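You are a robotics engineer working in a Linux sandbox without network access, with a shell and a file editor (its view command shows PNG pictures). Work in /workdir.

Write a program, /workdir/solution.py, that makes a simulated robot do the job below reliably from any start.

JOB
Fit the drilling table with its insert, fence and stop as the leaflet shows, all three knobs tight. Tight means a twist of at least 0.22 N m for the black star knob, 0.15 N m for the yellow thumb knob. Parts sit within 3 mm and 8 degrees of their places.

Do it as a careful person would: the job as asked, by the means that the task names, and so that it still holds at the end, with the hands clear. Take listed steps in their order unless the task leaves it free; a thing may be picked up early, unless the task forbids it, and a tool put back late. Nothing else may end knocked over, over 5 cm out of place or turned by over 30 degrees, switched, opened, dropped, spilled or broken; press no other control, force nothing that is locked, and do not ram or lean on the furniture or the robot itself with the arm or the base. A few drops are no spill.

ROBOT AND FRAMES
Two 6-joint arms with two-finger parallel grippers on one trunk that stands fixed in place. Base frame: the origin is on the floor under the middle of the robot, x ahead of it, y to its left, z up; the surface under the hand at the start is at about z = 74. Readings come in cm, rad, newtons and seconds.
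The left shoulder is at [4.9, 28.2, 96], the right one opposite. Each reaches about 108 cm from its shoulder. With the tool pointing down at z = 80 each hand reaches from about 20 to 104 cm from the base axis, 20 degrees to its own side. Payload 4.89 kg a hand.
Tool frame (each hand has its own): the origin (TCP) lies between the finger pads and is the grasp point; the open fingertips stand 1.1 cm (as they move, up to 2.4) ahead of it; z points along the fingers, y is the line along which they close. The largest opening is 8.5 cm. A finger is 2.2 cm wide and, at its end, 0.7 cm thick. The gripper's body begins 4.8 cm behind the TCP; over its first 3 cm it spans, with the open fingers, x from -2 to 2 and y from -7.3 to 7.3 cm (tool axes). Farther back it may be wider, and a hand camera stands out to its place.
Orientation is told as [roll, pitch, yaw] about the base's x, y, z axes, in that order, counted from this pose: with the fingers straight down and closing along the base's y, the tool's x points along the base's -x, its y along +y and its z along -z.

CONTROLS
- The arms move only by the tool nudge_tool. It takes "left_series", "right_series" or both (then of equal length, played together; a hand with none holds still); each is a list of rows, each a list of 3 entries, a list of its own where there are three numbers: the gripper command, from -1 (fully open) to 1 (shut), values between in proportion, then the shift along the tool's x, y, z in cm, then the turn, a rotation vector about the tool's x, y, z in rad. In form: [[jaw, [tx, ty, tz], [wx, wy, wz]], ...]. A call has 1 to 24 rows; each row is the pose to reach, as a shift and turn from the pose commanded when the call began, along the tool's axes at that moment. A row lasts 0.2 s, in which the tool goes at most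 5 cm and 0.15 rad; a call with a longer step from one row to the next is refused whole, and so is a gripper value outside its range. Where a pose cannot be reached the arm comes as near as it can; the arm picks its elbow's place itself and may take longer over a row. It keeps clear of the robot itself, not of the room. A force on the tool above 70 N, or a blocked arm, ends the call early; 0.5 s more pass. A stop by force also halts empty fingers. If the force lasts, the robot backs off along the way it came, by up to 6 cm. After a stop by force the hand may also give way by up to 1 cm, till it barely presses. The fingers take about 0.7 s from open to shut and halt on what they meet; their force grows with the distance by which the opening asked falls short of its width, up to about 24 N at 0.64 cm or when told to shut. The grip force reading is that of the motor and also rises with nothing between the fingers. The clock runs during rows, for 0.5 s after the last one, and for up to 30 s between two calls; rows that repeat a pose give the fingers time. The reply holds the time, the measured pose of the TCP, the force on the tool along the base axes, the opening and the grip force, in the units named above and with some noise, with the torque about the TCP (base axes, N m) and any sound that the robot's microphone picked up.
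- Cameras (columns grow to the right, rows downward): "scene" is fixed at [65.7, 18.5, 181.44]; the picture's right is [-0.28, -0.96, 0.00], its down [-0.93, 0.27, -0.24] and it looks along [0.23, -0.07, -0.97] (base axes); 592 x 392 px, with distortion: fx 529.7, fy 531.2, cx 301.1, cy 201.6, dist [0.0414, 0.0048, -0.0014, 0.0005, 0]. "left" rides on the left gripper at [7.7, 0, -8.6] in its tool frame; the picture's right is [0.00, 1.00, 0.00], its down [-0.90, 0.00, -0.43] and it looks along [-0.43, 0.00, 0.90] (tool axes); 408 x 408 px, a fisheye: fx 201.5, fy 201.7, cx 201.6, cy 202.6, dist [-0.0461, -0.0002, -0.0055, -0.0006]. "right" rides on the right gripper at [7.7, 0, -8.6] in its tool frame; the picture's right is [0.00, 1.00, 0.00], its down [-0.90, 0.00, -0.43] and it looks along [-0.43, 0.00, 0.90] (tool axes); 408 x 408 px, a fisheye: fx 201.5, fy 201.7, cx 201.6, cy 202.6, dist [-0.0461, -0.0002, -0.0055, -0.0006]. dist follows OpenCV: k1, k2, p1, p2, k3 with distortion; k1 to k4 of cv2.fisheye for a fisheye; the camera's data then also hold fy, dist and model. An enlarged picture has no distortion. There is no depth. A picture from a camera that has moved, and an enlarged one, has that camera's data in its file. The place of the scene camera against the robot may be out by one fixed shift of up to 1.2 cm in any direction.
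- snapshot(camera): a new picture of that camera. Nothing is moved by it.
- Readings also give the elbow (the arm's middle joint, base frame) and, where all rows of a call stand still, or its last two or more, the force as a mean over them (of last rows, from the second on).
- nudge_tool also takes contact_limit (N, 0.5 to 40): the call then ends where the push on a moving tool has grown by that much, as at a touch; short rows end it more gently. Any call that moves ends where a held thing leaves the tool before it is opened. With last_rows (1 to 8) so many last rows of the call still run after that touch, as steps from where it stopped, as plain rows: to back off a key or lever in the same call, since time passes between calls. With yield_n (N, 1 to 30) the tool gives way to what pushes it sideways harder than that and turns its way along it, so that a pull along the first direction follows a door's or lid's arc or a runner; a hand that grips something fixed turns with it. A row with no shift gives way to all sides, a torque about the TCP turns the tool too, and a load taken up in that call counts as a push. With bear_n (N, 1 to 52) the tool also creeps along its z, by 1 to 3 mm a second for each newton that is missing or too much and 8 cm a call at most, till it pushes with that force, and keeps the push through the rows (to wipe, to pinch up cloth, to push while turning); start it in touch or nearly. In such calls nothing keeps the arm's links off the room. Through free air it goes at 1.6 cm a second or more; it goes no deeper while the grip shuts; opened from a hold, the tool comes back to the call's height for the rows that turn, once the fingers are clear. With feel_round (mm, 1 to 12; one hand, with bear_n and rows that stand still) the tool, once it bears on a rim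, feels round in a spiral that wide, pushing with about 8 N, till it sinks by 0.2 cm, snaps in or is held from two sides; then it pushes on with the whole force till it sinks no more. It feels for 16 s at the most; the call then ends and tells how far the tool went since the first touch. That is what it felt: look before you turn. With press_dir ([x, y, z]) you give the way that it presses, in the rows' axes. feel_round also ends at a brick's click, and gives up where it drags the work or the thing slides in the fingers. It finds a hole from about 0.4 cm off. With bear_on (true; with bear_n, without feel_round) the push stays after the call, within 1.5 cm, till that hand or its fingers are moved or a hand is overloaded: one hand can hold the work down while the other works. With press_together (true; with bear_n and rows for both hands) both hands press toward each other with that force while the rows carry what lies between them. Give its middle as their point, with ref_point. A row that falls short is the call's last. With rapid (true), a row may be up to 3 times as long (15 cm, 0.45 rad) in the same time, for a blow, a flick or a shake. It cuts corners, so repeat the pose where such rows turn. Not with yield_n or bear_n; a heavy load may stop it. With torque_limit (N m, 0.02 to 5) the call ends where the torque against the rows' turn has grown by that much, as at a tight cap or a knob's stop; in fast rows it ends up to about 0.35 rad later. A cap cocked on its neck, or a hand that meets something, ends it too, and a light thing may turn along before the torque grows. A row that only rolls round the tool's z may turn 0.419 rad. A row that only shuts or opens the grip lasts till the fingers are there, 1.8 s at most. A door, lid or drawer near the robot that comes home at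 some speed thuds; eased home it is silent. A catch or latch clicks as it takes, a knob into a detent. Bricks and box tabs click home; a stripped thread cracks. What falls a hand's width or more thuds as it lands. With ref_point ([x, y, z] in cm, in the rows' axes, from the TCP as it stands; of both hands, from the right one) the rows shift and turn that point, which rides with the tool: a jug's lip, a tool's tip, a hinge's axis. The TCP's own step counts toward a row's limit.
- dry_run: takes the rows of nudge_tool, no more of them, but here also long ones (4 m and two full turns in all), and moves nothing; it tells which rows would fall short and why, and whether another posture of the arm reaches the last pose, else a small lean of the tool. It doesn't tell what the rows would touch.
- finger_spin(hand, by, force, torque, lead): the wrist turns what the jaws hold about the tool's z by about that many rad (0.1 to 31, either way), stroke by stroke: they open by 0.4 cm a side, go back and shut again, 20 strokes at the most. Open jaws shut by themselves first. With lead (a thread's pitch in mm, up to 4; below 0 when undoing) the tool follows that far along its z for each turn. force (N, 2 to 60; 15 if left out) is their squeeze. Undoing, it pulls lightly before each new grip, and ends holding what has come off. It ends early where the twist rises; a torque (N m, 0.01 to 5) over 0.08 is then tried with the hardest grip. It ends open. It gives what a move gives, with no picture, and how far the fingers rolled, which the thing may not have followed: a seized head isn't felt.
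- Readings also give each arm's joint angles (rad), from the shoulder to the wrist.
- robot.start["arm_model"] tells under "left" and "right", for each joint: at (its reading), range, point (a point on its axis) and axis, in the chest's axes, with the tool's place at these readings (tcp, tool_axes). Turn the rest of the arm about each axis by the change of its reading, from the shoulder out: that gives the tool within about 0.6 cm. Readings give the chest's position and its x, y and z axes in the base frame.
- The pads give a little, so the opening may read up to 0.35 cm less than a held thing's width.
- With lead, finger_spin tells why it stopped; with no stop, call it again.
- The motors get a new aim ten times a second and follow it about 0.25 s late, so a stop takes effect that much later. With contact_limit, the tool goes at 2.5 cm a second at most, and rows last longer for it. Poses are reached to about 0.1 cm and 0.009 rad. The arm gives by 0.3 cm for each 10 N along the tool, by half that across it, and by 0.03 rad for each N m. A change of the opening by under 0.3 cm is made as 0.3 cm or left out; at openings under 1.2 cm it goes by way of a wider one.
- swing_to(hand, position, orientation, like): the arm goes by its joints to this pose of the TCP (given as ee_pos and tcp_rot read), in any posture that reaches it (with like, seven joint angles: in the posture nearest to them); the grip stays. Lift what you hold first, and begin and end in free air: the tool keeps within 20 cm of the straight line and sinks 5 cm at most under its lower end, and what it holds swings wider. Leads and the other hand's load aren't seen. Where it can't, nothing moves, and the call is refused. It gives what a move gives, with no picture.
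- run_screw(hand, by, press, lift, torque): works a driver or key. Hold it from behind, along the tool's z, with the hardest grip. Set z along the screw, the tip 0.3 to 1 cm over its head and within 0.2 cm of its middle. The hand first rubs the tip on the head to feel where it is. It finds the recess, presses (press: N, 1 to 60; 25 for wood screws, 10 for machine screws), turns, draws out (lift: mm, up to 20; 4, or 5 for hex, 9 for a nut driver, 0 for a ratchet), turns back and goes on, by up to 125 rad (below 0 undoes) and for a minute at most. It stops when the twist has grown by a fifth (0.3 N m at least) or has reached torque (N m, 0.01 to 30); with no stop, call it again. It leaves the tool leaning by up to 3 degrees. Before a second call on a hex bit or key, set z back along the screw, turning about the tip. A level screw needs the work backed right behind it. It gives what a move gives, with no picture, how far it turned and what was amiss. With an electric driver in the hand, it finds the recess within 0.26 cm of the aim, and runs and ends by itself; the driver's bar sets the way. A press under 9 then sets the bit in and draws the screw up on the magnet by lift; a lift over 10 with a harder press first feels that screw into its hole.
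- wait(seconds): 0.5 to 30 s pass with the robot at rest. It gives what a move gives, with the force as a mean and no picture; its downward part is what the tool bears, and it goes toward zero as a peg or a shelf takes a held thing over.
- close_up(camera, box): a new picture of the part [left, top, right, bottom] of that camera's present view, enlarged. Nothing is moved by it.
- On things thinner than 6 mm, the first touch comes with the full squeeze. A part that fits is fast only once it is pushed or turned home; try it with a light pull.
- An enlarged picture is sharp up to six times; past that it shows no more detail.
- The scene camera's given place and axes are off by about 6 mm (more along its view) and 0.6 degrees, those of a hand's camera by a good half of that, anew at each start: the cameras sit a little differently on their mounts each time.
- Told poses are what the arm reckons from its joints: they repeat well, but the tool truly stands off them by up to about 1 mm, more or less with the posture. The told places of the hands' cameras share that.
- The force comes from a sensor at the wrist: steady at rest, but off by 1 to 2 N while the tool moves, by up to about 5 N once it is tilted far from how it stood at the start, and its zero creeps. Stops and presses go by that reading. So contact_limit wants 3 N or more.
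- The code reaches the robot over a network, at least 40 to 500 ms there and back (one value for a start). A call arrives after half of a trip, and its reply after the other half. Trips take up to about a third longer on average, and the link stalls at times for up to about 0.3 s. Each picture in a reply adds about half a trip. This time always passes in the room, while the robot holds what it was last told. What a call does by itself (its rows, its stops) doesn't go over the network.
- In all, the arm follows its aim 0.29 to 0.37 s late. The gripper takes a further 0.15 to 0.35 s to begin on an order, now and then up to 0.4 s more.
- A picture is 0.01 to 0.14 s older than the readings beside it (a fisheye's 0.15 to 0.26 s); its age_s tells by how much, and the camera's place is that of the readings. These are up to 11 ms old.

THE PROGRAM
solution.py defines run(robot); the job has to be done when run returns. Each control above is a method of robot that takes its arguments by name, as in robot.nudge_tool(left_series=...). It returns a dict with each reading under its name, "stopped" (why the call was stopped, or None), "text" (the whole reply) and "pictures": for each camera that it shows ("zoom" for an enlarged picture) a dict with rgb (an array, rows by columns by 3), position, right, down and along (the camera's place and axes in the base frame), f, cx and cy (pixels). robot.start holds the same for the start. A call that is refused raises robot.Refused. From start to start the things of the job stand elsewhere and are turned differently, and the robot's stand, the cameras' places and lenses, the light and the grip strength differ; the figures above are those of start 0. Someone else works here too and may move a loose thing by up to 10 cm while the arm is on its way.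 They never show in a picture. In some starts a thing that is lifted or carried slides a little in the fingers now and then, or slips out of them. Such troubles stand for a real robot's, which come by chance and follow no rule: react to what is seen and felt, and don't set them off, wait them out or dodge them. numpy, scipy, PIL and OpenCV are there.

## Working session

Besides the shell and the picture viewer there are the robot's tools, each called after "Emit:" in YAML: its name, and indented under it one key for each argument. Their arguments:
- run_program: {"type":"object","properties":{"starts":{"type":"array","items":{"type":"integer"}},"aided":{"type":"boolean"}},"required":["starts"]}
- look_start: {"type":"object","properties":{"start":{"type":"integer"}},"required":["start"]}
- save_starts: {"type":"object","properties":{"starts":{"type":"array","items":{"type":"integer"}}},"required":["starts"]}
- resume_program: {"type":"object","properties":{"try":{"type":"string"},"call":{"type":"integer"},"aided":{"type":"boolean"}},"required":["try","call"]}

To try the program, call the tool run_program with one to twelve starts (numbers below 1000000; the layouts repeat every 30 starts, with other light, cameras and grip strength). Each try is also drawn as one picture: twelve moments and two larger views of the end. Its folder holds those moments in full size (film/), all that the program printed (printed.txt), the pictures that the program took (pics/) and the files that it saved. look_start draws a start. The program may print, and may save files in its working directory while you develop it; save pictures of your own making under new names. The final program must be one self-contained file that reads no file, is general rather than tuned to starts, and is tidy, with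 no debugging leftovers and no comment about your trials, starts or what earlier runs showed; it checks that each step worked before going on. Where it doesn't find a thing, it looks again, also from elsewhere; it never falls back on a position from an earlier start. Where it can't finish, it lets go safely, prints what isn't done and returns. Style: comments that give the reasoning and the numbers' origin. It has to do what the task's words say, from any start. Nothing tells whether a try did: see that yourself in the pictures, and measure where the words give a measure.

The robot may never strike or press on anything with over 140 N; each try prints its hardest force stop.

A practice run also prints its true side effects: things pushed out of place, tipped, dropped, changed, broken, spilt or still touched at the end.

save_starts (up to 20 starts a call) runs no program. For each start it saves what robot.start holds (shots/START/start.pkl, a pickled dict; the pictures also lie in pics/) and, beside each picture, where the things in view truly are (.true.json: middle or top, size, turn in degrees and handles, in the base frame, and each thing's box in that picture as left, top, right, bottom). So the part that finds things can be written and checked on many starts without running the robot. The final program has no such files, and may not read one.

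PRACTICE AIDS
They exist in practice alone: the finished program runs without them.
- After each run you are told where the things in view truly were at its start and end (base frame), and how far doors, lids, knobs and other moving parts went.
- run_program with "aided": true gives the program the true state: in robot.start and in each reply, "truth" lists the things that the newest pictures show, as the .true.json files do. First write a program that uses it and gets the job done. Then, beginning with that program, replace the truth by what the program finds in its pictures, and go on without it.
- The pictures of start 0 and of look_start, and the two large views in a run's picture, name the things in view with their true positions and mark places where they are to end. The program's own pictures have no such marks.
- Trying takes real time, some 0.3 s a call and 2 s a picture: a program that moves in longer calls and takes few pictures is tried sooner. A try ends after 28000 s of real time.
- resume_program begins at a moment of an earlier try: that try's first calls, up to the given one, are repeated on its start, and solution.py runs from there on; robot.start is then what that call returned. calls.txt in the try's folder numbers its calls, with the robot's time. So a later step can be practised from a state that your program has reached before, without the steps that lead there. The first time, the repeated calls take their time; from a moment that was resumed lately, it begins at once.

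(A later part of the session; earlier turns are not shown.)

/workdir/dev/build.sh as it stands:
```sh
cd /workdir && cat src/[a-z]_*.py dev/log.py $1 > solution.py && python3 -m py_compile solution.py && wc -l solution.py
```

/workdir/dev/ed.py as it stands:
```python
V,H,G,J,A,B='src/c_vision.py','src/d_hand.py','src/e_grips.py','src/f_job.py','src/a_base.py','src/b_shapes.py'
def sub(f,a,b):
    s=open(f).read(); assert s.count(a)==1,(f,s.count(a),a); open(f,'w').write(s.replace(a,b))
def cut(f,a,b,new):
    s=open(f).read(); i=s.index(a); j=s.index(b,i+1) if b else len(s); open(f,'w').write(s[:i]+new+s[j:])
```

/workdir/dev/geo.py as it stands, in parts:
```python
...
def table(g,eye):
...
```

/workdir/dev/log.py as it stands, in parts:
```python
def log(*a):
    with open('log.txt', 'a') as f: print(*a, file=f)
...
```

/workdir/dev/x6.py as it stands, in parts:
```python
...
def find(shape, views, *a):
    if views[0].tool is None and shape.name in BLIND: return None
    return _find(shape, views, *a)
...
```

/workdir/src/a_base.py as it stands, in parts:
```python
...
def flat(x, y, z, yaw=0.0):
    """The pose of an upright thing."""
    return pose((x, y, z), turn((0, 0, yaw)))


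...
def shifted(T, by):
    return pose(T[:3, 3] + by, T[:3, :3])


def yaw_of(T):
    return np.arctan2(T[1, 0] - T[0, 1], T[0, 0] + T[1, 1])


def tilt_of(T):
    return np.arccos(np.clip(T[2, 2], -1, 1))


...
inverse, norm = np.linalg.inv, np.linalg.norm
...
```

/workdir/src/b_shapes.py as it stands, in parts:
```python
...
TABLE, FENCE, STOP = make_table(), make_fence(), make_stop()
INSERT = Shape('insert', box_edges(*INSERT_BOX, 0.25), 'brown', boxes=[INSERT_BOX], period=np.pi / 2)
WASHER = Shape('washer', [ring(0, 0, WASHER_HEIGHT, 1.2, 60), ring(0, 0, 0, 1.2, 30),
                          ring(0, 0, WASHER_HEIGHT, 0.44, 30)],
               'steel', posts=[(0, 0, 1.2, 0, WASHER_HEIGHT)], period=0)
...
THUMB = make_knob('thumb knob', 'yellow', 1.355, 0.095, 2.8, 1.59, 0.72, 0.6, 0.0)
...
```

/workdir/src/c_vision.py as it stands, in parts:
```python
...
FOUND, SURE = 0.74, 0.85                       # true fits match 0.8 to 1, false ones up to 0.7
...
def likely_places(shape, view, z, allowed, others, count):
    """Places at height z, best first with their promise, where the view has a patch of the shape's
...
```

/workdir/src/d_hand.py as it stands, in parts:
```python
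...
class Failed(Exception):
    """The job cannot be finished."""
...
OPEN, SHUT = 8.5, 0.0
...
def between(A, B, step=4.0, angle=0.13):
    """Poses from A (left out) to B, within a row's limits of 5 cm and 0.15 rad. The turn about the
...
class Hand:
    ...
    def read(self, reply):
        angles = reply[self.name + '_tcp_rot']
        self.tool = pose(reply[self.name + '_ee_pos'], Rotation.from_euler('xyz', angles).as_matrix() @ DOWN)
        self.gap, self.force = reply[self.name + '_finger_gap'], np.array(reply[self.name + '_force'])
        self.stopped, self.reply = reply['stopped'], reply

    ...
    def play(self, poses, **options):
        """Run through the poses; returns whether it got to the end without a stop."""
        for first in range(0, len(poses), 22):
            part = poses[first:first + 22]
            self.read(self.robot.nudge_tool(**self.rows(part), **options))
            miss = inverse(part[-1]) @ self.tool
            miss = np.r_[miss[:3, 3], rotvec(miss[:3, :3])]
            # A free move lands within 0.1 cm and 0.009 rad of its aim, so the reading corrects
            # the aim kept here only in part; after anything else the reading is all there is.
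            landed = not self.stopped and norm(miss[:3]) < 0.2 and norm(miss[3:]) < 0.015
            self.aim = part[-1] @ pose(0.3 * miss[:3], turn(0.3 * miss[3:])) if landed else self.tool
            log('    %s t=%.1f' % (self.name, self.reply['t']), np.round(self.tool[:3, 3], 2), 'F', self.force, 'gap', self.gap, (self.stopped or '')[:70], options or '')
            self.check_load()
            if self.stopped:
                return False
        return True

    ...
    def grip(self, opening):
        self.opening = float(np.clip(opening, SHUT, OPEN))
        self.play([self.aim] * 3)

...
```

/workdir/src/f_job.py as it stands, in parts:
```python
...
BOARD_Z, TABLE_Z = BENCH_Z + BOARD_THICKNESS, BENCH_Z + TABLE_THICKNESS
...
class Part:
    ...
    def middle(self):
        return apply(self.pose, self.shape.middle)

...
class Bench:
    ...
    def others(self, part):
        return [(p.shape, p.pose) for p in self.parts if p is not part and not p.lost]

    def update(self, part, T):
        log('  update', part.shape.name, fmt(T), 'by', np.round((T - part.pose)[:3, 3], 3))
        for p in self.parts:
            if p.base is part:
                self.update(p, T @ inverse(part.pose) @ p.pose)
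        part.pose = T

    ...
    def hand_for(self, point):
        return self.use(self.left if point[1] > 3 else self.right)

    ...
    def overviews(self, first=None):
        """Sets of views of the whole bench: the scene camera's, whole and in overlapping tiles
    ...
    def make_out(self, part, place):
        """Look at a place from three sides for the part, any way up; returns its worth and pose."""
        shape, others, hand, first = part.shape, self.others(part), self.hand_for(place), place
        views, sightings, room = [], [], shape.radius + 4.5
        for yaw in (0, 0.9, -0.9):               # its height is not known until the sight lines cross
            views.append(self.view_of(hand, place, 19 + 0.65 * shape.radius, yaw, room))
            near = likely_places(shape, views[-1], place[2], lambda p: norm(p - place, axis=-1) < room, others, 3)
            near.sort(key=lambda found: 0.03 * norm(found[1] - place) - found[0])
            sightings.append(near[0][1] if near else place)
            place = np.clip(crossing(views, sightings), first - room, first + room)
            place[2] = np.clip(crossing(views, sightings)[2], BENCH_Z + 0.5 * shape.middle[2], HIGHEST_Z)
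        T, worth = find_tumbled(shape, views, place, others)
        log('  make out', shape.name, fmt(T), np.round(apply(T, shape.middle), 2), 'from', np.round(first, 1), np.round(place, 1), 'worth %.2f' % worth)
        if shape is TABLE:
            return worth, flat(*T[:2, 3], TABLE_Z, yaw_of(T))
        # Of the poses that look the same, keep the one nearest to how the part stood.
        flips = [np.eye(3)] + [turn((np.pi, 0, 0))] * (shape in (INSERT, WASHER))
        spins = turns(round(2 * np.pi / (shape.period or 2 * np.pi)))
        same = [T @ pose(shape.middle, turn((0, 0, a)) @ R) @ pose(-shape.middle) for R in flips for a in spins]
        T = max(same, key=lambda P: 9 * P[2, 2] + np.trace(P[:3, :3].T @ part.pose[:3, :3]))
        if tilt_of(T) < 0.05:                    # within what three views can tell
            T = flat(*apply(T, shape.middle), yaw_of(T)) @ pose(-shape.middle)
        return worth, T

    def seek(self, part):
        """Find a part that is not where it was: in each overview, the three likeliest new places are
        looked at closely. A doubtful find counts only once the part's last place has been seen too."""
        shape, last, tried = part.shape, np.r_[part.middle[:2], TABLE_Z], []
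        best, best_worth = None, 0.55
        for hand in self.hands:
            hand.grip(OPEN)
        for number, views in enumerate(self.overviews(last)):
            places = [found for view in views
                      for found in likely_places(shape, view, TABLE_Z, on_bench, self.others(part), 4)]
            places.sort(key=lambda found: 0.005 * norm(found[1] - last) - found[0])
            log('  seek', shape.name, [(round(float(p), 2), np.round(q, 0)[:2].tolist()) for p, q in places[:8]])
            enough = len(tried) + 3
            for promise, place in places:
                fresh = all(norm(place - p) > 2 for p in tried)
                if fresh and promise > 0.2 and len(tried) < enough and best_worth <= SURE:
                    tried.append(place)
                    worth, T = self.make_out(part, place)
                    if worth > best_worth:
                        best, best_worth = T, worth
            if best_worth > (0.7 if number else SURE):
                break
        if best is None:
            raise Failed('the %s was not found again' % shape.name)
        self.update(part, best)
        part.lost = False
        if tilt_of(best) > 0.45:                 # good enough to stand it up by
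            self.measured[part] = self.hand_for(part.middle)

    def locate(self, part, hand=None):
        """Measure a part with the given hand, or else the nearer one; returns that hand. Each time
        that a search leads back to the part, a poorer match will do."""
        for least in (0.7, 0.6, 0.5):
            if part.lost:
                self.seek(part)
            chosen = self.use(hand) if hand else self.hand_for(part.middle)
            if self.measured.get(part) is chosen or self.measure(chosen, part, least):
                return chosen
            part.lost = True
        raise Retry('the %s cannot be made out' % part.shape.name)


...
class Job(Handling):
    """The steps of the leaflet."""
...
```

```bash
cd /workdir && grep -v '^    \(left\|right\)\|find \|TRUTH' runs/039_start99/log.txt | cut -c1-200 | head -70; echo; grep -B6 -m1 'RETRY row' runs/039_start99/log.txt | cut -c1-200;  tail -5 runs/039_start99/calls.txt | cut -c1-300
```

```text
grey left [-0.03929186  0.04436016  5.0671973 ]
grey right [-0.0417304   0.06193447  4.96362   ]
grey scene [-0.01395631  0.06261063  5.072723  ]
survey table [84.89  8.4  76.5 ] yaw -0.002 tilt 0.000
survey fence [91.9  40.87 74.9 ] yaw 0.044 tilt 0.000
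survey stop [87.41 47.5  74.9 ] yaw 0.027 tilt 0.000
survey thumb knob [ 95.92 -30.7   74.9 ] yaw -0.540 tilt 0.000
survey insert [86.48 33.09 74.9 ] yaw 0.039 tilt 0.000
survey washer [ 89.17 -12.46  75.7 ] yaw -0.000 tilt 0.000
survey washer [ 96.21 -12.49  75.7 ] yaw 0.000 tilt 0.000
survey star knob [ 90.63 -25.95  74.9 ] yaw 0.519 tilt 0.000
survey star knob [ 96.68 -20.47  74.9 ] yaw -0.515 tilt 0.000
calib left [77.6   7.51 76.5 ] yaw 0.005 tilt 0.000 0.3435527502254283 [0.11 0.3  0.04] [ 0.0032 -0.001  -0.0038]
RETRY the table does not look the same from all sides
  seek table [(0.62, [88.0, 2.0]), (0.59, [84.0, 11.0]), (0.57, [86.0, 9.0]), (0.51, [86.0, -0.0]), (0.48, [73.0, 17.0]), (0.48, [86.0, 1.0]), (0.56, [52.0, 14.0]), (0.52, [53.0, 12.0])]
  make out table [107.21  -1.72  78.55] yaw 2.690 tilt 0.329 [107.21  -1.72  78.55] from [87.6  1.7 76.5] [103.6  -2.9  78.6] worth 0.37
  make out table [84.94  7.53 76.3 ] yaw 0.014 tilt 0.090 [84.94  7.53 76.3 ] from [84.5 10.9 76.5] [91.2 10.7 83.8] worth 0.58
  make out table [84.93  7.46 76.3 ] yaw 0.003 tilt 0.012 [84.93  7.46 76.3 ] from [85.9  8.9 76.5] [93.1  5.5 83.9] worth 0.00
  seek table [(0.25, [85.0, 11.0]), (0.23, [87.0, 1.0]), (0.18, [73.0, 15.0]), (0.13, [74.0, 7.0]), (0.1, [83.0, 14.0]), (0.14, [63.0, 18.0]), (0.11, [86.0, -1.0])]
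  seek table [(0.44, [102.0, 13.0]), (0.24, [89.0, 6.0]), (0.19, [89.0, 18.0]), (0.19, [76.0, 35.0])]
  make out table [122.51  14.25  79.55] yaw 2.681 tilt 0.473 [122.51  14.25  79.55] from [102.2  12.7  76.5] [108.3  19.5  80. ] worth 0.67
  make out table [84.92  7.51 76.31] yaw 0.002 tilt 0.012 [84.92  7.51 76.31] from [89.4  6.4 76.5] [95.4  5.4 85.4] worth 0.00
  seek table [(0.34, [76.0, 11.0]), (0.34, [59.0, -15.0]), (0.28, [58.0, -4.0]), (0.24, [65.0, 41.0])]
  make out table [84.9   7.37 76.43] yaw 0.003 tilt 0.007 [84.9   7.37 76.43] from [76.1 11.4 76.5] [97.1 11.7 74. ] worth 0.00
  make out table [ 85.41 -23.51  74.02] yaw -3.126 tilt 0.193 [ 85.41 -23.51  74.02] from [ 59.  -15.   76.5] [ 66.1 -16.2  85.4] worth 0.00
  make out table [71.68  7.21 79.34] yaw -3.097 tilt 0.316 [71.68  7.21 79.34] from [58.  -3.7 76.5] [64.7 -5.1 85.4] worth 0.31
  seek table [(0.31, [106.0, -13.0]), (0.22, [94.0, -4.0]), (0.23, [106.0, -27.0]), (0.23, [91.0, -42.0])]
  make out table [111.89  -8.98  76.03] yaw -3.082 tilt 0.066 [111.89  -8.98  76.03] from [105.8 -13.2  76.5] [107.2 -13.9  81. ] worth 0.35
  make out table [106.46  -2.51  79.78] yaw 2.734 tilt 0.341 [106.46  -2.51  79.78] from [93.9 -3.8 76.5] [109.9 -11.1  75.8] worth 0.38
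  make out table [115.52 -25.19  80.24] yaw -0.421 tilt 0.412 [115.52 -25.19  80.24] from [105.6 -27.3  76.5] [106.9 -28.   85. ] worth 0.26
  seek table [(0.32, [74.0, -16.0]), (0.21, [66.0, 11.0]), (0.21, [68.0, -28.0]), (0.24, [66.0, -47.0])]
  make out table [85.09  7.38 76.57] yaw 0.002 tilt 0.012 [85.09  7.38 76.57] from [ 73.7 -15.7  76.5] [ 76.5 -11.4  85.4] worth 0.00
  make out table [84.95  7.36 76.37] yaw 0.004 tilt 0.005 [84.95  7.36 76.37] from [65.6 11.  76.5] [84.6 10.7 74.2] worth 0.00
  make out table [ 82.65 -34.14  78.15] yaw -3.141 tilt 0.115 [ 82.65 -34.14  78.15] from [ 68.4 -27.5  76.5] [ 70.9 -31.8  85.4] worth 0.30
  seek table [(0.43, [105.0, 37.0]), (0.3, [92.0, 12.0]), (0.16, [74.0, 35.0]), (0.29, [90.0, 64.0])]
  make out table [121.37  16.98  77.28] yaw 1.642 tilt 0.180 [121.37  16.98  77.28] from [105.3  36.6  76.5] [115.9  28.7  74. ] worth 0.31
  make out table [85.6   6.55 76.65] yaw -3.053 tilt 0.202 [85.6   6.55 76.65] from [91.8 12.4 76.5] [98.9  9.6 85.4] worth 0.30
  make out table [95.39 53.05 74.34] yaw 1.588 tilt 0.040 [95.39 53.05 74.34] from [89.6 64.  76.5] [83.  64.1 85.4] worth 0.23
  seek table [(0.39, [60.0, 15.0]), (0.3, [60.0, 26.0]), (0.29, [69.0, 42.0]), (0.24, [69.0, 54.0])]
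  make out table [83.34  7.25 77.76] yaw -3.054 tilt 0.181 [83.34  7.25 77.76] from [59.8 14.7 76.5] [61.5 11.6 85.4] worth 0.38
  make out table [73.11 11.52 76.2 ] yaw -1.603 tilt 0.066 [73.11 11.52 76.2 ] from [60.  25.8 76.5] [61.3 22.7 85.4] worth 0.39
  make out table [71.92 42.7  89.49] yaw 3.073 tilt 0.188 [71.92 42.7  89.49] from [68.9 41.8 76.5] [65.1 43.1 85.4] worth 0.00
  seek table [(0.43, [105.0, -39.0]), (0.21, [78.0, -16.0]), (0.16, [77.0, -26.0]), (0.21, [91.0, -45.0])]
  make out table [ 92.61 -46.56  89.32] yaw 2.901 tilt 0.311 [ 92.61 -46.56  89.32] from [105.  -38.9  76.5] [100.  -43.8  85.4] worth 0.00
  make out table [ 84.78 -20.87  76.55] yaw -3.141 tilt 0.044 [ 84.78 -20.87  76.55] from [ 78.  -15.8  76.5] [ 87.6 -16.6  85.4] worth 0.39
  make out table [110.44 -35.5   85.52] yaw 2.886 tilt 0.259 [110.44 -35.5   85.52] from [ 91.5 -45.5  76.5] [107.  -41.5  76.7] worth 0.00
  seek table [(0.24, [65.0, -11.0]), (0.34, [76.0, -42.0]), (0.21, [68.0, -31.0]), (0.15, [63.0, -48.0])]
  make out table [84.81  7.44 76.71] yaw 0.001 tilt 0.209 [84.81  7.44 76.71] from [ 65.5 -11.   76.5] [ 71.6 -10.   85.4] worth 0.64
  make out table [ 85.35 -36.7   79.93] yaw 3.078 tilt 0.161 [ 85.35 -36.7   79.93] from [ 75.8 -42.1  76.5] [ 89.  -40.7  80.5] worth 0.28
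  make out table [ 70.78 -25.63  78.22] yaw 1.782 tilt 0.371 [ 70.78 -25.63  78.22] from [ 68.5 -30.8  76.5] [ 73.2 -37.1  85.4] worth 0.24
  update table [122.51  14.25  76.5 ] yaw 2.681 tilt 0.000 by [44.547  4.831  0.   ]
RETRY row 1 steps farther than a row can; nothing moved
RETRY row 1 steps farther than a row can; nothing moved
RETRY row 1 steps farther than a row can; nothing moved
RETRY row 1 steps farther than a row can; nothing moved
RETRY row 1 steps farther than a row can; nothing moved

    right t=1144.9 [ 63.23 -30.81  94.76] F [ 0.1  0.4 -0.3] gap 8.51  
    right t=1149.3 [ 71.83 -40.93  94.8 ] F [ 0.3  0.3 -0.2] gap 8.51  
    right t=1155.2 [ 71.06 -31.16 100.92] F [ 0.   0.9 -0.5] gap 8.51  
  make out table [ 70.78 -25.63  78.22] yaw 1.782 tilt 0.371 [ 70.78 -25.63  78.22] from [ 68.5 -30.8  76.5] [ 73.2 -37.1  85.4] worth 0.24
  update table [122.51  14.25  76.5 ] yaw 2.681 tilt 0.000 by [44.547  4.831  0.   ]
    left t=1185.5 [100.32  30.62  92.18] F [-1.1  1.4  0.7] gap 8.51  
RETRY row 1 steps farther than a row can; nothing moved
536 1252.4 s dry_run
537 1252.7 s dry_run
538 1252.9 s dry_run
539 1253.2 s dry_run
540 1254.5 s nudge_tool
```

```bash
cd /workdir && grep -v '^    \(left\|right\)\|find \|TRUTH' runs/039_start101/log.txt | cut -c1-200 | head -70
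```

```text
grey left [-0.06243372  0.0109992   5.1546273 ]
grey right [-0.05813408  0.02460766  5.17526   ]
grey scene [-0.06292009  0.01999187  5.1968565 ]
survey table [85.9  7.8 76.5] yaw -0.010 tilt 0.000
survey fence [92.5  41.51 74.9 ] yaw 0.002 tilt 0.000
survey stop [88.34 47.93 74.9 ] yaw -0.021 tilt 0.000
survey thumb knob [ 95.88 -31.73  74.9 ] yaw 0.521 tilt 0.000
survey insert [88.19 35.42 74.9 ] yaw -0.008 tilt 0.000
survey washer [ 96.97 -12.49  75.7 ] yaw -0.000 tilt 0.000
survey washer [ 89.98 -12.47  75.7 ] yaw -0.000 tilt 0.000
survey star knob [ 90.46 -26.23  74.9 ] yaw 0.504 tilt 0.000
survey star knob [ 96.55 -20.74  74.9 ] yaw -0.533 tilt 0.000
calib left [86.56 13.19 76.5 ] yaw -0.019 tilt 0.000 0.5084444444444445 [-0.05 -0.25 -0.54] [0.0019 0.0031 0.0038]
RETRY the table does not look the same from all sides
  seek table [(0.56, [85.0, 4.0]), (0.55, [87.0, -1.0]), (0.54, [87.0, 0.0]), (0.47, [86.0, 10.0]), (0.58, [72.0, 38.0]), (0.42, [85.0, 16.0]), (0.46, [86.0, -1.0]), (0.49, [72.0, 36.0])]
  make out table [86.87  8.34 76.51] yaw -0.006 tilt 0.097 [86.87  8.34 76.51] from [85.1  4.2 76.5] [103.3   2.9  75. ] worth 0.55
  make out table [86.38  7.07 77.7 ] yaw 0.090 tilt 0.184 [86.38  7.07 77.7 ] from [87.2 -0.6 76.5] [96.2 -0.6 85.4] worth 0.32
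  make out table [86.58  7.82 77.35] yaw 3.131 tilt 0.172 [86.58  7.82 77.35] from [85.6 10.3 76.5] [92.9  9.3 85.4] worth 0.31
  seek table [(0.26, [89.0, 19.0]), (0.29, [98.0, 8.0]), (0.26, [99.0, 20.0]), (0.16, [85.0, 16.0]), (0.15, [84.0, 8.0]), (0.16, [81.0, 24.0]), (0.13, [93.0, 8.0]), (0.12, [76.0, 22.0])]
  make out table [117.85  24.53  75.81] yaw -3.112 tilt 0.117 [117.85  24.53  75.81] from [89.4 18.9 76.5] [107.3  19.   74.2] worth 0.24
  make out table [86.82  7.87 77.06] yaw -0.021 tilt 0.055 [86.82  7.87 77.06] from [98.1  7.7 76.5] [93.8  4.4 85.4] worth 0.00
  make out table [86.72  9.12 77.34] yaw 0.048 tilt 0.192 [86.72  9.12 77.34] from [98.5 20.4 76.5] [100.   19.5  85.4] worth 0.51
  seek table [(0.42, [103.0, 14.0]), (0.22, [88.0, 15.0]), (0.18, [93.0, 4.0]), (0.24, [91.0, -17.0])]
  make out table [86.8   8.33 77.31] yaw -0.011 tilt 0.135 [86.8   8.33 77.31] from [102.9  13.9  76.5] [100.4  14.4  85.4] worth 0.56
  make out table [86.64  8.19 78.59] yaw -0.001 tilt 0.382 [86.64  8.19 78.59] from [88.2 15.4 76.5] [95.7 13.4 85.4] worth 0.30
  make out table [119.08  -9.84  77.89] yaw -1.199 tilt 0.191 [119.08  -9.84  77.89] from [ 90.7 -16.9  76.5] [111.1 -18.3  76. ] worth 0.29
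  seek table [(0.34, [76.0, 12.0]), (0.36, [59.0, -1.0]), (0.33, [65.0, -12.0]), (0.28, [62.0, 10.0])]
  make out table [86.76  8.02 76.5 ] yaw -0.016 tilt 0.014 [86.76  8.02 76.5 ] from [76.5 11.5 76.5] [91.4 12.  78.1] worth 0.00
  make out table [83.17  7.6  80.36] yaw -1.277 tilt 0.358 [83.17  7.6  80.36] from [58.9 -0.6 76.5] [58.4 -3.8 85.4] worth 0.34
  make out table [75.71 -8.12 77.44] yaw 2.921 tilt 0.292 [75.71 -8.12 77.44] from [ 64.8 -12.2  76.5] [ 70.9 -10.9  85.4] worth 0.20
  seek table [(0.24, [92.0, 20.0]), (0.31, [106.0, 36.0]), (0.26, [90.0, 64.0]), (0.16, [106.0, 50.0])]
  make out table [86.83  8.35 76.54] yaw -0.022 tilt 0.040 [86.83  8.35 76.54] from [91.7 19.6 76.5] [87.6 17.6 85.4] worth 0.00
  make out table [109.27  24.98  76.83] yaw 1.733 tilt 0.100 [109.27  24.98  76.83] from [106.   35.6  76.5] [105.2  29.9  81.7] worth 0.37
  make out table [97.15 68.87 77.8 ] yaw 2.980 tilt 0.280 [97.15 68.87 77.8 ] from [89.6 64.  76.5] [105.4  70.4  74. ] worth 0.34
  seek table [(0.32, [106.0, -14.0]), (0.22, [95.0, -4.0]), (0.24, [106.0, -28.0]), (0.23, [92.0, -42.0])]
  make out table [114.74  -7.43  83.98] yaw 1.439 tilt 0.392 [114.74  -7.43  83.98] from [105.9 -13.6  76.5] [104.6 -10.9  82.6] worth 0.00
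  make out table [86.4   7.96 76.54] yaw -0.023 tilt 0.009 [86.4   7.96 76.54] from [95.1 -4.4 76.5] [99.3 -6.2 82.6] worth 0.00
  make out table [107.39 -24.45  80.48] yaw 3.023 tilt 0.233 [107.39 -24.45  80.48] from [105.7 -27.6  76.5] [ 99.6 -31.1  85.4] worth 0.20
  seek table [(0.4, [60.0, 19.0]), (0.33, [63.0, 29.0]), (0.3, [68.0, 40.0]), (0.26, [69.0, 52.0])]
  make out table [74.17  9.69 79.24] yaw 2.991 tilt 0.387 [74.17  9.69 79.24] from [59.8 18.9 76.5] [59.9 18.1 85.4] worth 0.35
  make out table [79.44 14.46 82.64] yaw -1.581 tilt 0.191 [79.44 14.46 82.64] from [62.6 29.3 76.5] [61.9 27.4 85.4] worth 0.00
  make out table [83.8  35.98 75.58] yaw 3.044 tilt 0.039 [83.8  35.98 75.58] from [68.5 39.6 76.5] [65.  34.1 85.4] worth 0.42
  seek table [(0.32, [74.0, -16.0]), (0.3, [59.0, -23.0]), (0.32, [60.0, -34.0]), (0.35, [60.0, -46.0])]
  make out table [86.37  7.93 76.47] yaw -0.018 tilt 0.007 [86.37  7.93 76.47] from [ 73.9 -15.6  76.5] [ 77.6 -11.1  85.4] worth 0.00
  make out table [ 59.08 -36.47  77.23] yaw -0.042 tilt 0.248 [ 59.08 -36.47  77.23] from [ 59.5 -23.1  76.5] [ 57.3 -29.3  85.4] worth 0.17
  make out table [ 78.72 -33.02  80.53] yaw 2.992 tilt 0.234 [ 78.72 -33.02  80.53] from [ 59.6 -34.2  76.5] [ 61.2 -35.4  85.4] worth 0.28
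  seek table [(0.45, [106.0, -39.0]), (0.21, [77.0, -16.0]), (0.21, [92.0, -44.0]), (0.19, [81.0, -48.0])]
  make out table [116.29 -33.28  79.34] yaw -0.297 tilt 0.402 [116.29 -33.28  79.34] from [105.7 -38.9  76.5] [104.8 -39.6  76.9] worth 0.23
  make out table [ 83.69 -24.23  78.87] yaw 3.002 tilt 0.100 [ 83.69 -24.23  78.87] from [ 77.4 -16.2  76.5] [ 83.8 -16.9  85.4] worth 0.24
  make out table [ 88.5  -36.01  74.71] yaw -1.558 tilt 0.083 [ 88.5  -36.01  74.71] from [ 91.5 -44.5  76.5] [ 84.8 -46.9  85.4] worth 0.26
  seek table [(0.31, [62.0, -13.0]), (0.41, [57.0, -48.0]), (0.34, [75.0, -41.0]), (0.32, [60.0, -38.0])]
  make out table [ 71.08 -18.8   78.97] yaw -1.581 tilt 0.339 [ 71.08 -18.8   78.97] from [ 61.7 -12.5  76.5] [ 61.2 -13.6  85.4] worth 0.19
  make out table [ 61.62 -39.22  80.01] yaw -3.074 tilt 0.429 [ 61.62 -39.22  80.01] from [ 56.8 -48.   76.5] [ 62.1 -46.6  82.7] worth 0.16
  make out table [ 85.59 -38.52  74.58] yaw -3.122 tilt 0.058 [ 85.59 -38.52  74.58] from [ 75.2 -40.6  76.5] [ 80.7 -42.9  85.4] worth 0.26
  update table [86.8   8.33 76.5 ] yaw -0.011 tilt 0.000 by [-1.79  -5.938  0.   ]
calib left [86.47  8.06 76.5 ] yaw -0.018 tilt 0.000 0.998193315266486 [-0.07 -0.22 -0.57] [0.0028 0.0048 0.003 ]
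  update table [86.47  8.06 76.5 ] yaw -0.018 tilt 0.000 by [-0.323 -0.268 -0.   ]
  update table [65.    8.45 76.5 ] yaw -0.018 tilt 0.000 by [-21.47    0.386  -0.   ]
  measure table [65.02  8.47 76.5 ] yaw -0.017 tilt 0.000 worth 1.00
  measure table [64.98  8.48 76.5 ] yaw -0.017 tilt 0.000 worth 1.00
  measure table [64.99  8.48 76.5 ] yaw -0.017 tilt 0.000 matched 1.00
  update table [64.99  8.48 76.5 ] yaw -0.017 tilt 0.000 by [-0.01   0.032 -0.   ]
calib right [64.9   8.44 76.5 ] yaw -0.020 tilt 0.000 0.9955357142857143 [ 0.02 -0.16  0.08] [-0.0049  0.0033  0.0013]
  update table [64.9   8.44 76.5 ] yaw -0.020 tilt 0.000 by [-0.094 -0.041  0.   ]
  measure fence [93.35 42.47 74.89] yaw 0.004 tilt 0.000 worth 0.99
  measure fence [93.37 42.49 74.89] yaw 0.003 tilt 0.000 worth 1.00
  aslant [93.37 42.48 74.88] yaw 0.004 tilt 0.003 matched 1.00
  measure fence [93.36 42.48 74.89] yaw 0.004 tilt 0.000 matched 1.00
  update fence [93.36 42.48 74.89] yaw 0.004 tilt 0.000 by [ 0.856  0.973 -0.01 ]
  measure stop [89.12 49.53 74.77] yaw -0.010 tilt 0.000 worth 1.00
```

```bash
cd /workdir && cat > /tmp/e.py <<'EOF'
exec(open('dev/ed.py').read())
sub(H,"""        for first in range(0, len(poses), 22):
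            part = poses[first:first + 22]
""","""        for first in range(0, len(poses), 20):
            part = poses[first:first + 20]
            if first:                             # at the end of its reach, the arm may have fallen short
                part[:1] = between(self.aim, part[0], 4.5, 0.14)
""")
sub(J,"""        if shape is TABLE:
            return worth, flat(*T[:2, 3], TABLE_Z, yaw_of(T))
""","")
cut(J,"    def seek(self, part):","    def locate(",'''    def seek_table(self, table):
        """The table stays flat, so it is found as it was at first. What is fitted has gone with it."""
        loose = [(p.shape, p.pose) for p in self.parts if p is not table and not p.base and not p.lost]
        poses = (find(TABLE, views[:1], on_bench, loose, flat(0, 0, TABLE_Z)) for views in self.overviews())
        return next((T for T in poses if T is not None), None)

    def seek_part(self, part):
        """In each overview, the three likeliest new places are looked at closely. A doubtful find
        counts only once the part's last place has been seen too."""
        shape, last, tried = part.shape, np.r_[part.middle[:2], TABLE_Z], []
        best, best_worth = None, 0.55
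        for number, views in enumerate(self.overviews(last)):
            places = [found for view in views
                      for found in likely_places(shape, view, TABLE_Z, on_bench, self.others(part), 4)]
            places.sort(key=lambda found: 0.005 * norm(found[1] - last) - found[0])
            log('  seek', shape.name, [(round(float(p), 2), np.round(q, 0)[:2].tolist()) for p, q in places[:8]])
            enough = len(tried) + 3
            for promise, place in places:
                fresh = all(norm(place - p) > 2 for p in tried)
                if fresh and promise > 0.2 and len(tried) < enough and best_worth <= SURE:
                    tried.append(place)
                    worth, T = self.make_out(part, place)
                    if worth > best_worth:
                        best, best_worth = T, worth
            if best_worth > (0.7 if number else SURE):
                break
        return best

    def seek(self, part):
        """Find a thing that is not where it was."""
        for hand in self.hands:
            hand.grip(OPEN)
        T = self.seek_table(part) if part.shape is TABLE else self.seek_part(part)
        if T is None:
            raise Failed('the %s was not found again' % part.shape.name)
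        self.update(part, T)
        part.lost = False
        if tilt_of(T) > 0.45:                    # good enough to stand it up by
            self.measured[part] = self.hand_for(part.middle)

''')
EOF
python3 /tmp/e.py
cat > dev/x7.py <<'EOF'

# dev only: the program's belief about the table is spoilt before steps
_fit = Job.fit
_rng = np.random.default_rng(1)
def _spoil(self, table):
    a = _rng.uniform(0, 6.28)
    log('SPOIL'); self.measured.clear()
    self.update(table, shifted(table.pose, (6*np.cos(a), 6*np.sin(a), 0)) @ flat(0,0,0,_rng.normal(0,0.1)))
def fit(self, part, base, offset):
    if not hasattr(part, 'spoilt') and part.shape in (INSERT, WASHER, STOP, THUMB):
        part.spoilt = True
        _spoil(self, self.parts[0])
    return _fit(self, part, base, offset)
Job.fit = fit
_push = Job.push_back
def push_back(self, table):
    if not hasattr(self, 'spoilt'):
        self.spoilt = True; _spoil(self, table)
    return _push(self, table)
Job.push_back = push_back
_survey = Job.survey
def survey(self, w):
    found = _survey(self, w); _spoil(self, found[0]); return found
Job.survey = survey
EOF
sh dev/build.sh dev/x7.py
```

```text
1659 solution.py
```

Emit:
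run_program:
  starts: [99,101,102,103]
  aided: true

```text
start 99: the program ran to its end; ended at 1686 s after 732 calls; force stops 0; side effects: none; picture: runs/040_start99/film.png
truly, at the start (base frame, cm): drilling table middle [85.0, 7.5, 76.7], turned -90.0 degrees; drilling insert middle [86.7, 33.1, 75.6], turned -87.0 degrees; drilling fence middle [94.2, 40.5, 78.1], turned -87.0 degrees; fence stop middle [86.2, 47.1, 77.5], turned -87.0 degrees; fence washer middle [89.5, -12.5, 75.8], turned -90.0 degrees; fence washer middle [96.5, -12.5, 75.8], turned -90.0 degrees; black star knob middle [96.5, -20.5, 76.9], turned -90.0 degrees; black star knob middle [90.5, -26.0, 76.9], turned -90.0 degrees; yellow thumb knob middle [96.5, -32.0, 76.3], turned -90.0 degrees; knob board middle [93.0, -22.5, 74.8], turned -90.0 degrees
truly, at the end (base frame, cm): drilling table middle [85.2, 7.6, 76.7], turned -90.0 degrees; drilling insert middle [81.2, 7.5, 75.8], turned -90.0 degrees; drilling fence middle [90.6, 7.6, 79.7], turned -89.0 degrees; fence stop middle [87.1, 11.0, 79.3], turned -90.0 degrees; fence washer middle [91.8, -2.4, 78.1], turned -90.0 degrees; fence washer middle [91.7, 17.6, 78.1], turned -78.0 degrees; black star knob middle [91.8, -2.3, 80.3], turned -158.0 degrees; black star knob middle [91.6, 17.6, 80.3], turned -157.0 degrees; yellow thumb knob middle [88.3, 11.1, 83.3], turned -96.0 degrees
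Trying again: the star knob has moved
Trying again: the stop does not go on

start 101: the program ran to its end; ended at 1754 s after 785 calls; force stops 0; side effects: none; picture: runs/040_start101/film.png
truly, at the start (base frame, cm): drilling table middle [86.4, 8.1, 76.7], turned -91.0 degrees; drilling insert middle [87.7, 35.4, 75.6], turned -90.0 degrees; drilling fence middle [95.6, 42.4, 78.1], turned -90.0 degrees; fence stop middle [87.9, 49.4, 77.5], turned -90.0 degrees; fence washer middle [89.5, -12.5, 75.8], turned -90.0 degrees; fence washer middle [96.5, -12.5, 75.8], turned -90.0 degrees; black star knob middle [96.5, -20.5, 76.9], turned -90.0 degrees; black star knob middle [90.5, -26.0, 76.9], turned -90.0 degrees; yellow thumb knob middle [96.5, -32.0, 76.3], turned -90.0 degrees; knob board middle [93.0, -22.5, 74.8], turned -90.0 degrees
truly, at the end (base frame, cm): drilling table middle [86.6, 8.1, 76.7], turned -91.0 degrees; drilling insert middle [82.5, 8.2, 75.8], turned -91.0 degrees; drilling fence middle [91.9, 8.0, 79.7], turned -91.0 degrees; fence stop middle [88.6, 11.5, 79.3], turned -91.0 degrees; fence washer middle [92.9, -2.0, 78.1], turned -90.0 degrees; fence washer middle [93.2, 18.0, 78.1], turned -90.0 degrees; black star knob middle [93.2, 18.0, 80.3], turned -155.0 degrees; black star knob middle [92.9, -2.0, 80.3], turned -156.0 degrees; yellow thumb knob middle [89.7, 11.5, 83.3], turned -96.0 degrees
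Trying again: the table does not look the same from all sides

start 102: the program ran to its end; ended at 2195 s after 1040 calls; force stops 0; side effects: none; picture: runs/040_start102/film.png
truly, at the start (base frame, cm): drilling table middle [85.3, 7.0, 76.7], turned -90.0 degrees; drilling insert middle [90.9, 33.3, 75.6], turned -76.0 degrees; drilling fence middle [96.9, 42.0, 78.1], turned -76.0 degrees; fence stop middle [87.7, 46.9, 77.5], turned -76.0 degrees; fence washer middle [89.5, -12.5, 75.8], turned -90.0 degrees; fence washer middle [96.5, -12.5, 75.8], turned -90.0 degrees; black star knob middle [96.5, -20.5, 76.9], turned -90.0 degrees; black star knob middle [90.5, -26.0, 76.9], turned -90.0 degrees; yellow thumb knob middle [96.5, -32.0, 76.3], turned -90.0 degrees; knob board middle [93.0, -22.5, 74.8], turned -90.0 degrees; fence board middle [92.6, 40.9, 74.4], turned -76.0 degrees
truly, at the end (base frame, cm): drilling table middle [65.3, 7.1, 76.7], turned -91.0 degrees; drilling insert middle [61.3, 7.1, 75.8], turned -91.0 degrees; drilling fence middle [70.6, 7.0, 79.7], turned -91.0 degrees; fence stop middle [67.3, 10.6, 79.3], turned -91.0 degrees; fence washer middle [71.6, -3.0, 78.1], turned -77.0 degrees; fence washer middle [72.0, 17.0, 78.1], turned -129.0 degrees; black star knob middle [71.6, -3.0, 80.3], turned -99.0 degrees; black star knob middle [72.0, 17.0, 80.3], turned 85.0 degrees; yellow thumb knob middle [68.4, 10.6, 83.3], turned -96.0 degrees
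Trying again: the insert has moved
Stopped: the table was not found again. Not done: table back in its place.

start 103: the program ran to its end; ended at 2110 s after 943 calls; force stops 0; side effects: none; picture: runs/040_start103/film.png
truly, at the start (base frame, cm): drilling table middle [85.9, 8.2, 76.7], turned -84.0 degrees; drilling insert middle [89.6, 32.8, 75.6], turned -79.0 degrees; drilling fence middle [96.0, 41.2, 78.1], turned -79.0 degrees; fence stop middle [87.1, 46.6, 77.5], turned -79.0 degrees; fence washer middle [90.0, -12.9, 75.8], turned -93.0 degrees; fence washer middle [97.0, -13.3, 75.8], turned -93.0 degrees; black star knob middle [96.5, -21.3, 76.9], turned -93.0 degrees; black star knob middle [90.2, -26.4, 76.9], turned -93.0 degrees; yellow thumb knob middle [95.9, -32.8, 76.3], turned -93.0 degrees; fence board middle [91.7, 40.4, 74.4], turned -79.0 degrees
truly, at the end (base frame, cm): drilling table middle [86.0, 8.1, 76.7], turned -84.0 degrees; drilling insert middle [82.0, 7.6, 75.8], turned -84.0 degrees; drilling fence middle [91.2, 8.7, 79.7], turned -84.0 degrees; fence stop middle [87.5, 11.8, 79.3], turned -84.0 degrees; fence washer middle [91.4, 18.7, 78.1], turned -95.0 degrees; fence washer middle [93.4, -1.2, 78.1], turned -104.0 degrees; black star knob middle [93.5, -1.2, 80.3], turned -157.0 degrees; black star knob middle [91.4, 18.7, 80.3], turned -155.0 degrees; yellow thumb knob middle [88.6, 11.9, 83.3], turned -153.0 degrees
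Trying again: the table does not look the same from all sides
Trying again: the insert slipped out of the fingers
Trying again: the stop does not go on
```

```bash
cd /workdir && for s in 99 101 102 103; do echo == $s; grep 'SPOIL\|find table\|RETRY\|make out\|PLACE' runs/040_start$s/log.txt | cut -c1-150 | awk '/find table/{c++; if(c>3) next} !/find table/{c=0} {print}' | grep -v "PLACE.*\[ *-*[0-9][0-9]\." | head -70; done
```

```text
== 99
      find table [84.89  8.41 76.5 ] yaw -0.002 tilt 0.000 worth 1.00
SPOIL
SPOIL
      find table [82.76 33.51 76.5 ] yaw -3.109 tilt 0.000 worth 0.20
      find table [65.09  8.34 76.5 ] yaw 0.004 tilt 0.000 worth 0.99
PLACE fence [ 0.04 -0.04 -0.05] tilt 0.000 askew 0.003
SPOIL
      find table [68.08 27.5  76.5 ] yaw 1.684 tilt 0.000 worth 0.18
      find table [65.12  8.35 76.5 ] yaw 0.003 tilt 0.000 worth 0.89
PLACE washer [ 0.09 -0.01  0.06] tilt 0.000 askew 0.000
SPOIL
      find table [82.42 39.96 76.5 ] yaw -3.100 tilt 0.000 worth 0.18
      find table [65.12  8.35 76.5 ] yaw 0.003 tilt 0.000 worth 0.88
PLACE washer [-0.01 -0.02  0.06] tilt 0.000 askew 0.000
RETRY the star knob has moved
  make out star knob [ 88.58 -32.05  74.93] yaw 0.478 tilt 0.027 [ 88.63 -32.03  76.98] from [ 88.7 -31.4  76.5] [ 88.7 -31.9  78. ] worth 0.92
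PLACE star knob [ 0.06 -0.01  0.72] tilt 0.000 askew 0.000
PLACE star knob [ 0.03 -0.03  0.01] tilt 0.000 askew 0.000
PLACE star knob [ 0.01 -0.02  0.75] tilt 0.000 askew 0.000
PLACE star knob [ 0.02  0.   -0.01] tilt 0.000 askew 0.000
SPOIL
RETRY the stop does not go on
PLACE stop [-7.38 35.36 -2.68] tilt 0.000 askew 0.020
PLACE stop [-0.01 -0.06 -0.03] tilt 0.000 askew 0.002
SPOIL
PLACE thumb knob [0.04 0.02 0.55] tilt 0.000 askew 0.000
PLACE thumb knob [ 0.05  0.01 -0.02] tilt 0.000 askew 0.000
SPOIL
      find table [64.91  8.26 76.5 ] yaw 0.008 tilt 0.000 worth 0.90
== 101
      find table [85.91  7.68 76.5 ] yaw -0.009 tilt 0.000 worth 0.74
      find table [83.13 34.39 76.5 ] yaw 3.120 tilt 0.000 worth 0.24
      find table [85.91  7.69 76.5 ] yaw -0.008 tilt 0.000 worth 0.73
SPOIL
RETRY the table does not look the same from all sides
      find table [85.9   7.67 76.5 ] yaw -0.010 tilt 0.000 worth 0.71
      find table [83.23 34.38 76.5 ] yaw 3.129 tilt 0.000 worth 0.27
      find table [63.02 10.89 76.5 ] yaw 1.563 tilt 0.000 worth 0.16
SPOIL
PLACE fence [ 0.08 -0.06 -0.06] tilt 0.000 askew 0.000
SPOIL
      find table [64.94  7.84 76.5 ] yaw -0.031 tilt 0.000 worth 0.70
      find table [69.08 29.22 76.5 ] yaw 1.614 tilt 0.000 worth 0.27
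      find table [64.95  7.84 76.5 ] yaw -0.030 tilt 0.000 worth 0.71
PLACE washer [0.05 0.01 0.04] tilt 0.000 askew 0.000
SPOIL
      find table [64.96  7.86 76.5 ] yaw -0.028 tilt 0.000 worth 0.69
      find table [66.58 20.53 76.5 ] yaw 2.657 tilt 0.000 worth 0.31
      find table [64.95  7.86 76.5 ] yaw -0.029 tilt 0.000 worth 0.69
PLACE washer [ 0.06 -0.01  0.04] tilt 0.000 askew 0.000
PLACE star knob [0.03 0.04 0.77] tilt 0.000 askew 0.000
PLACE star knob [0.   0.02 0.05] tilt 0.000 askew 0.000
PLACE star knob [0.03 0.03 0.79] tilt 0.000 askew 0.000
PLACE star knob [0.05 0.02 0.03] tilt 0.000 askew 0.000
SPOIL
PLACE stop [-0.15 -1.92  0.03] tilt 0.000 askew 0.006
PLACE stop [-0.01 -0.03  0.02] tilt 0.000 askew 0.001
SPOIL
  make out fence [68.15  8.17 76.44] yaw -0.031 tilt 0.004 [70.42  8.11 78.53] from [69.3 12.  76.5] [68.3  9.  76.4] worth 0.75
  make out fence [68.14  8.18 76.43] yaw -0.031 tilt 0.005 [70.4   8.11 78.53] from [67.7  8.2 76.5] [68.2  9.1 76.6] worth 0.77
  make out fence [68.02  7.54 76.49] yaw -0.035 tilt 0.011 [70.29  7.48 78.58] from [69.8 -0.1 76.5] [67.9  4.6 79.4] worth 0.68
  make out fence [68.15  8.23 76.46] yaw -0.035 tilt 0.021 [70.41  8.19 78.55] from [69.6 23.7 76.5] [70.4 10.8 75. ] worth 0.71
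  make out fence [68.14  8.17 76.43] yaw -0.031 tilt 0.005 [70.41  8.11 78.51] from [70.9 15.1 76.5] [68.1  8.9 76.7] worth 0.74
PLACE thumb knob [-0.03  0.02  0.67] tilt 0.000 askew 0.000
PLACE thumb knob [-0.    0.04 -0.01] tilt 0.000 askew 0.000
SPOIL
      find table [68.04 22.98 76.5 ] yaw 1.601 tilt 0.000 worth 0.29
      find table [64.91  7.76 76.5 ] yaw -0.040 tilt 0.000 worth 0.73
      find table [64.92  7.76 76.5 ] yaw -0.039 tilt 0.000 worth 0.72
== 102
      find table [85.73  5.42 76.5 ] yaw -0.012 tilt 0.000 worth 0.85
SPOIL
SPOIL
      find table [66.08  5.72 76.5 ] yaw -0.008 tilt 0.000 worth 0.85
      find table [66.08  5.73 76.5 ] yaw -0.008 tilt 0.000 worth 0.84
      find table [66.08  5.72 76.5 ] yaw -0.008 tilt 0.000 worth 0.85
RETRY the insert has moved
  make out insert [88.43 35.6  76.32] yaw -0.738 tilt 3.135 [88.43 35.6  75.64] from [88.7 32.3 76.5] [88.3 35.6 75.5] worth 0.97
PLACE fence [ 0.02  0.02 -0.08] tilt 0.000 askew 0.000
SPOIL
      find table [66.13  5.72 76.5 ] yaw -0.008 tilt 0.000 worth 0.68
      find table [66.13  5.74 76.5 ] yaw -0.004 tilt 0.000 worth 0.68
      find table [53.18 23.17 76.5 ] yaw 0.161 tilt 0.000 worth 0.22
PLACE washer [0.02 0.01 0.06] tilt 0.000 askew 0.000
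SPOIL
      find table [66.13  5.74 76.5 ] yaw -0.003 tilt 0.000 worth 0.67
      find table [66.12  5.74 76.5 ] yaw -0.004 tilt 0.000 worth 0.69
      find table [ 89.04 -26.53  76.5 ] yaw -2.856 tilt 0.000 worth 0.20
PLACE washer [-0.02  0.    0.02] tilt 0.000 askew 0.000
  make out star knob [ 95.05 -26.15  75.76] yaw 0.359 tilt 1.220 [ 96.95 -26.45  76.46] from [ 96.9 -28.   76.5] [ 97.1 -26.9  76.6] worth 0.88
PLACE star knob [0.04 0.02 0.77] tilt 0.000 askew 0.000
PLACE star knob [0.03 0.   0.01] tilt 0.000 askew 0.000
PLACE star knob [-0.    0.05  0.77] tilt 0.000 askew 0.000
PLACE star knob [0.02 0.05 0.01] tilt 0.000 askew 0.000
SPOIL
  make out fence [69.38  6.81 75.05] yaw -0.003 tilt 0.101 [71.44  6.71 77.34] from [68.2  2.6 76.5] [68.8  6.4 75.4] worth 0.61
  make out fence [68.43  6.37 76.44] yaw -0.028 tilt 0.019 [70.7   6.34 78.53] from [69.9  5.  76.5] [68.5  7.3 77.2] worth 0.68
  make out fence [68.41  7.05 76.48] yaw -0.018 tilt 0.014 [70.69  7.   78.55] from [72.   4.2 76.5] [68.7  7.  76.8] worth 0.74
  make out fence [68.4   7.05 76.5 ] yaw -0.019 tilt 0.011 [70.68  7.   78.57] from [68.3  8.4 76.5] [68.5  7.3 76.8] worth 0.77
  make out fence [68.53  7.09 76.31] yaw -0.017 tilt 0.012 [70.79  7.02 78.41] from [74.1 19.5 76.5] [70.4 16.9 78.3] worth 0.80
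  make out fence [68.52  6.88 76.44] yaw -0.040 tilt 0.049 [70.77  6.89 78.55] from [70.4 -0.8 76.5] [67.8  3.  80.5] worth 0.73
PLACE stop [0.06 0.01 0.16] tilt 0.000 askew 0.002
SPOIL
  make out fence [68.44  7.08 76.45] yaw -0.019 tilt 0.006 [70.71  7.04 78.54] from [68.   3.7 76.5] [68.2  7.7 76.9] worth 0.76
  make out fence [68.46  7.08 76.43] yaw -0.020 tilt 0.005 [70.73  7.03 78.52] from [69.2  6.5 76.5] [68.2  7.9 77.1] worth 0.76
  make out fence [68.42  7.09 76.42] yaw -0.020 tilt 0.010 [70.7   7.04 78.5 ] from [72.4  5.3 76.5] [68.3  7.9 77.3] worth 0.74
  make out fence [70.55  7.94 79.87] yaw -3.023 tilt 0.243 [67.9   7.48 81.4 ] from [70.1 -2.7 76.5] [68.3  3.  79.1] worth 0.48
  make out fence [113.1    1.37  79.08] yaw -2.933 tilt 0.380 [110.46   0.42  80.36] from [ 92.7 -14.8  76.5] [106.1  -7.3  84.6] worth 0.44
  make out fence [68.48  7.07 76.41] yaw -0.019 tilt 0.004 [70.74  7.02 78.5 ] from [72.6 20.5 76.5] [69.4  9.  75.3] worth 0.68
  make out thumb knob [102.95 -31.42  74.89] yaw 2.915 tilt 0.019 [102.98 -31.43  76.29] from [103.3 -32.5  76.5] [102.9 -31.3  76.7] worth 0.88
PLACE thumb knob [0.01 0.04 0.66] tilt 0.000 askew 0.000
PLACE thumb knob [0.   0.01 0.02] tilt 0.000 askew 0.000
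SPOIL
      find table [66.18  5.65 76.5 ] yaw -0.020 tilt 0.000 worth 0.71
      find table [66.18  5.65 76.5 ] yaw -0.020 tilt 0.000 worth 0.71
      find table [66.18  5.66 76.5 ] yaw -0.020 tilt 0.000 worth 0.71
== 103
      find table [58.58 12.17 76.5 ] yaw 1.673 tilt 0.000 worth 0.16
      find table [84.7   8.76 76.5 ] yaw 0.101 tilt 0.000 worth 1.00
SPOIL
RETRY the table does not look the same from all sides
      find table [84.7   8.76 76.5 ] yaw 0.101 tilt 0.000 worth 1.00
SPOIL
      find table [64.11  6.67 76.5 ] yaw 0.101 tilt 0.000 worth 1.00
RETRY the insert slipped out of the fingers
  make out insert [61.87  6.49 76.48] yaw 0.104 tilt 0.009 [61.88  6.49 77.16] from [59.5  5.4 76.5] [62.   6.5 76.1] worth 0.99
PLACE insert [0.88 0.66 1.4 ] tilt 0.000 askew 0.000
  make out insert [61.08  5.58 75.64] yaw -3.045 tilt 0.217 [61.07  5.73 76.31] from [59.5  5.4 76.5] [61.   5.7 76.6] worth 0.98
PLACE insert [ 0.04 -0.15  0.51] tilt 0.218 askew 0.000
PLACE fence [-0.01  0.06 -0.06] tilt 0.000 askew 0.001
SPOIL
      find table [64.1   6.68 76.5 ] yaw 0.100 tilt 0.000 worth 0.94
PLACE washer [0.04 0.03 0.  ] tilt 0.000 askew 0.000
SPOIL
      find table [64.1   6.68 76.5 ] yaw 0.100 tilt 0.000 worth 0.93
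PLACE washer [-0.01 -0.03  0.02] tilt 0.000 askew 0.000
PLACE star knob [ 0.07 -0.    0.7 ] tilt 0.000 askew 0.000
PLACE star knob [ 0.05  0.01 -0.02] tilt 0.000 askew 0.000
PLACE star knob [0.02 0.   0.78] tilt 0.000 askew 0.000
PLACE star knob [ 0.06  0.   -0.06] tilt 0.000 askew 0.000
SPOIL
RETRY the stop does not go on
PLACE stop [-6.33 36.64 -2.74] tilt 0.000 askew 0.051
PLACE stop [ 0.1  -0.03 -0.09] tilt 0.000 askew 0.000
SPOIL
  make out fence [68.69  6.39 76.43] yaw 0.058 tilt 0.005 [70.95  6.52 78.52] from [67.9  7.4 76.5] [68.4  7.3 77. ] worth 0.74
  make out fence [68.69  6.39 76.41] yaw 0.058 tilt 0.005 [70.95  6.53 78.51] from [69.2  4.6 76.5] [68.4  7.1 77.1] worth 0.71
  make out fence [68.68  7.97 76.43] yaw 0.053 tilt 0.022 [70.93  8.14 78.53] from [69.9 -0.7 76.5] [68.6  2.1 80.2] worth 0.59
  make out fence [68.82  6.28 76.29] yaw 0.067 tilt 0.020 [71.08  6.39 78.38] from [71.6 -3.2 76.5] [69.4  3.  78.1] worth 0.69
  make out fence [68.72  6.4  76.41] yaw 0.058 tilt 0.004 [70.97  6.54 78.51] from [70.4 13.1 76.5] [68.5  7.1 77. ] worth 0.69
  make out fence [68.7   7.34 76.25] yaw 0.048 tilt 0.035 [70.95  7.53 78.35] from [69.1 20.4 76.5] [69.2  7.8 75.4] worth 0.70
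PLACE thumb knob [-0.01  0.01  0.61] tilt 0.000 askew 0.000
PLACE thumb knob [-0.02  0.    0.03] tilt 0.000 askew 0.000
SPOIL
      find table [70.05 28.87 76.5 ] yaw 1.873 tilt 0.000 worth 0.19
      find table [64.62  6.77 76.5 ] yaw 0.068 tilt 0.000 worth 0.91
```

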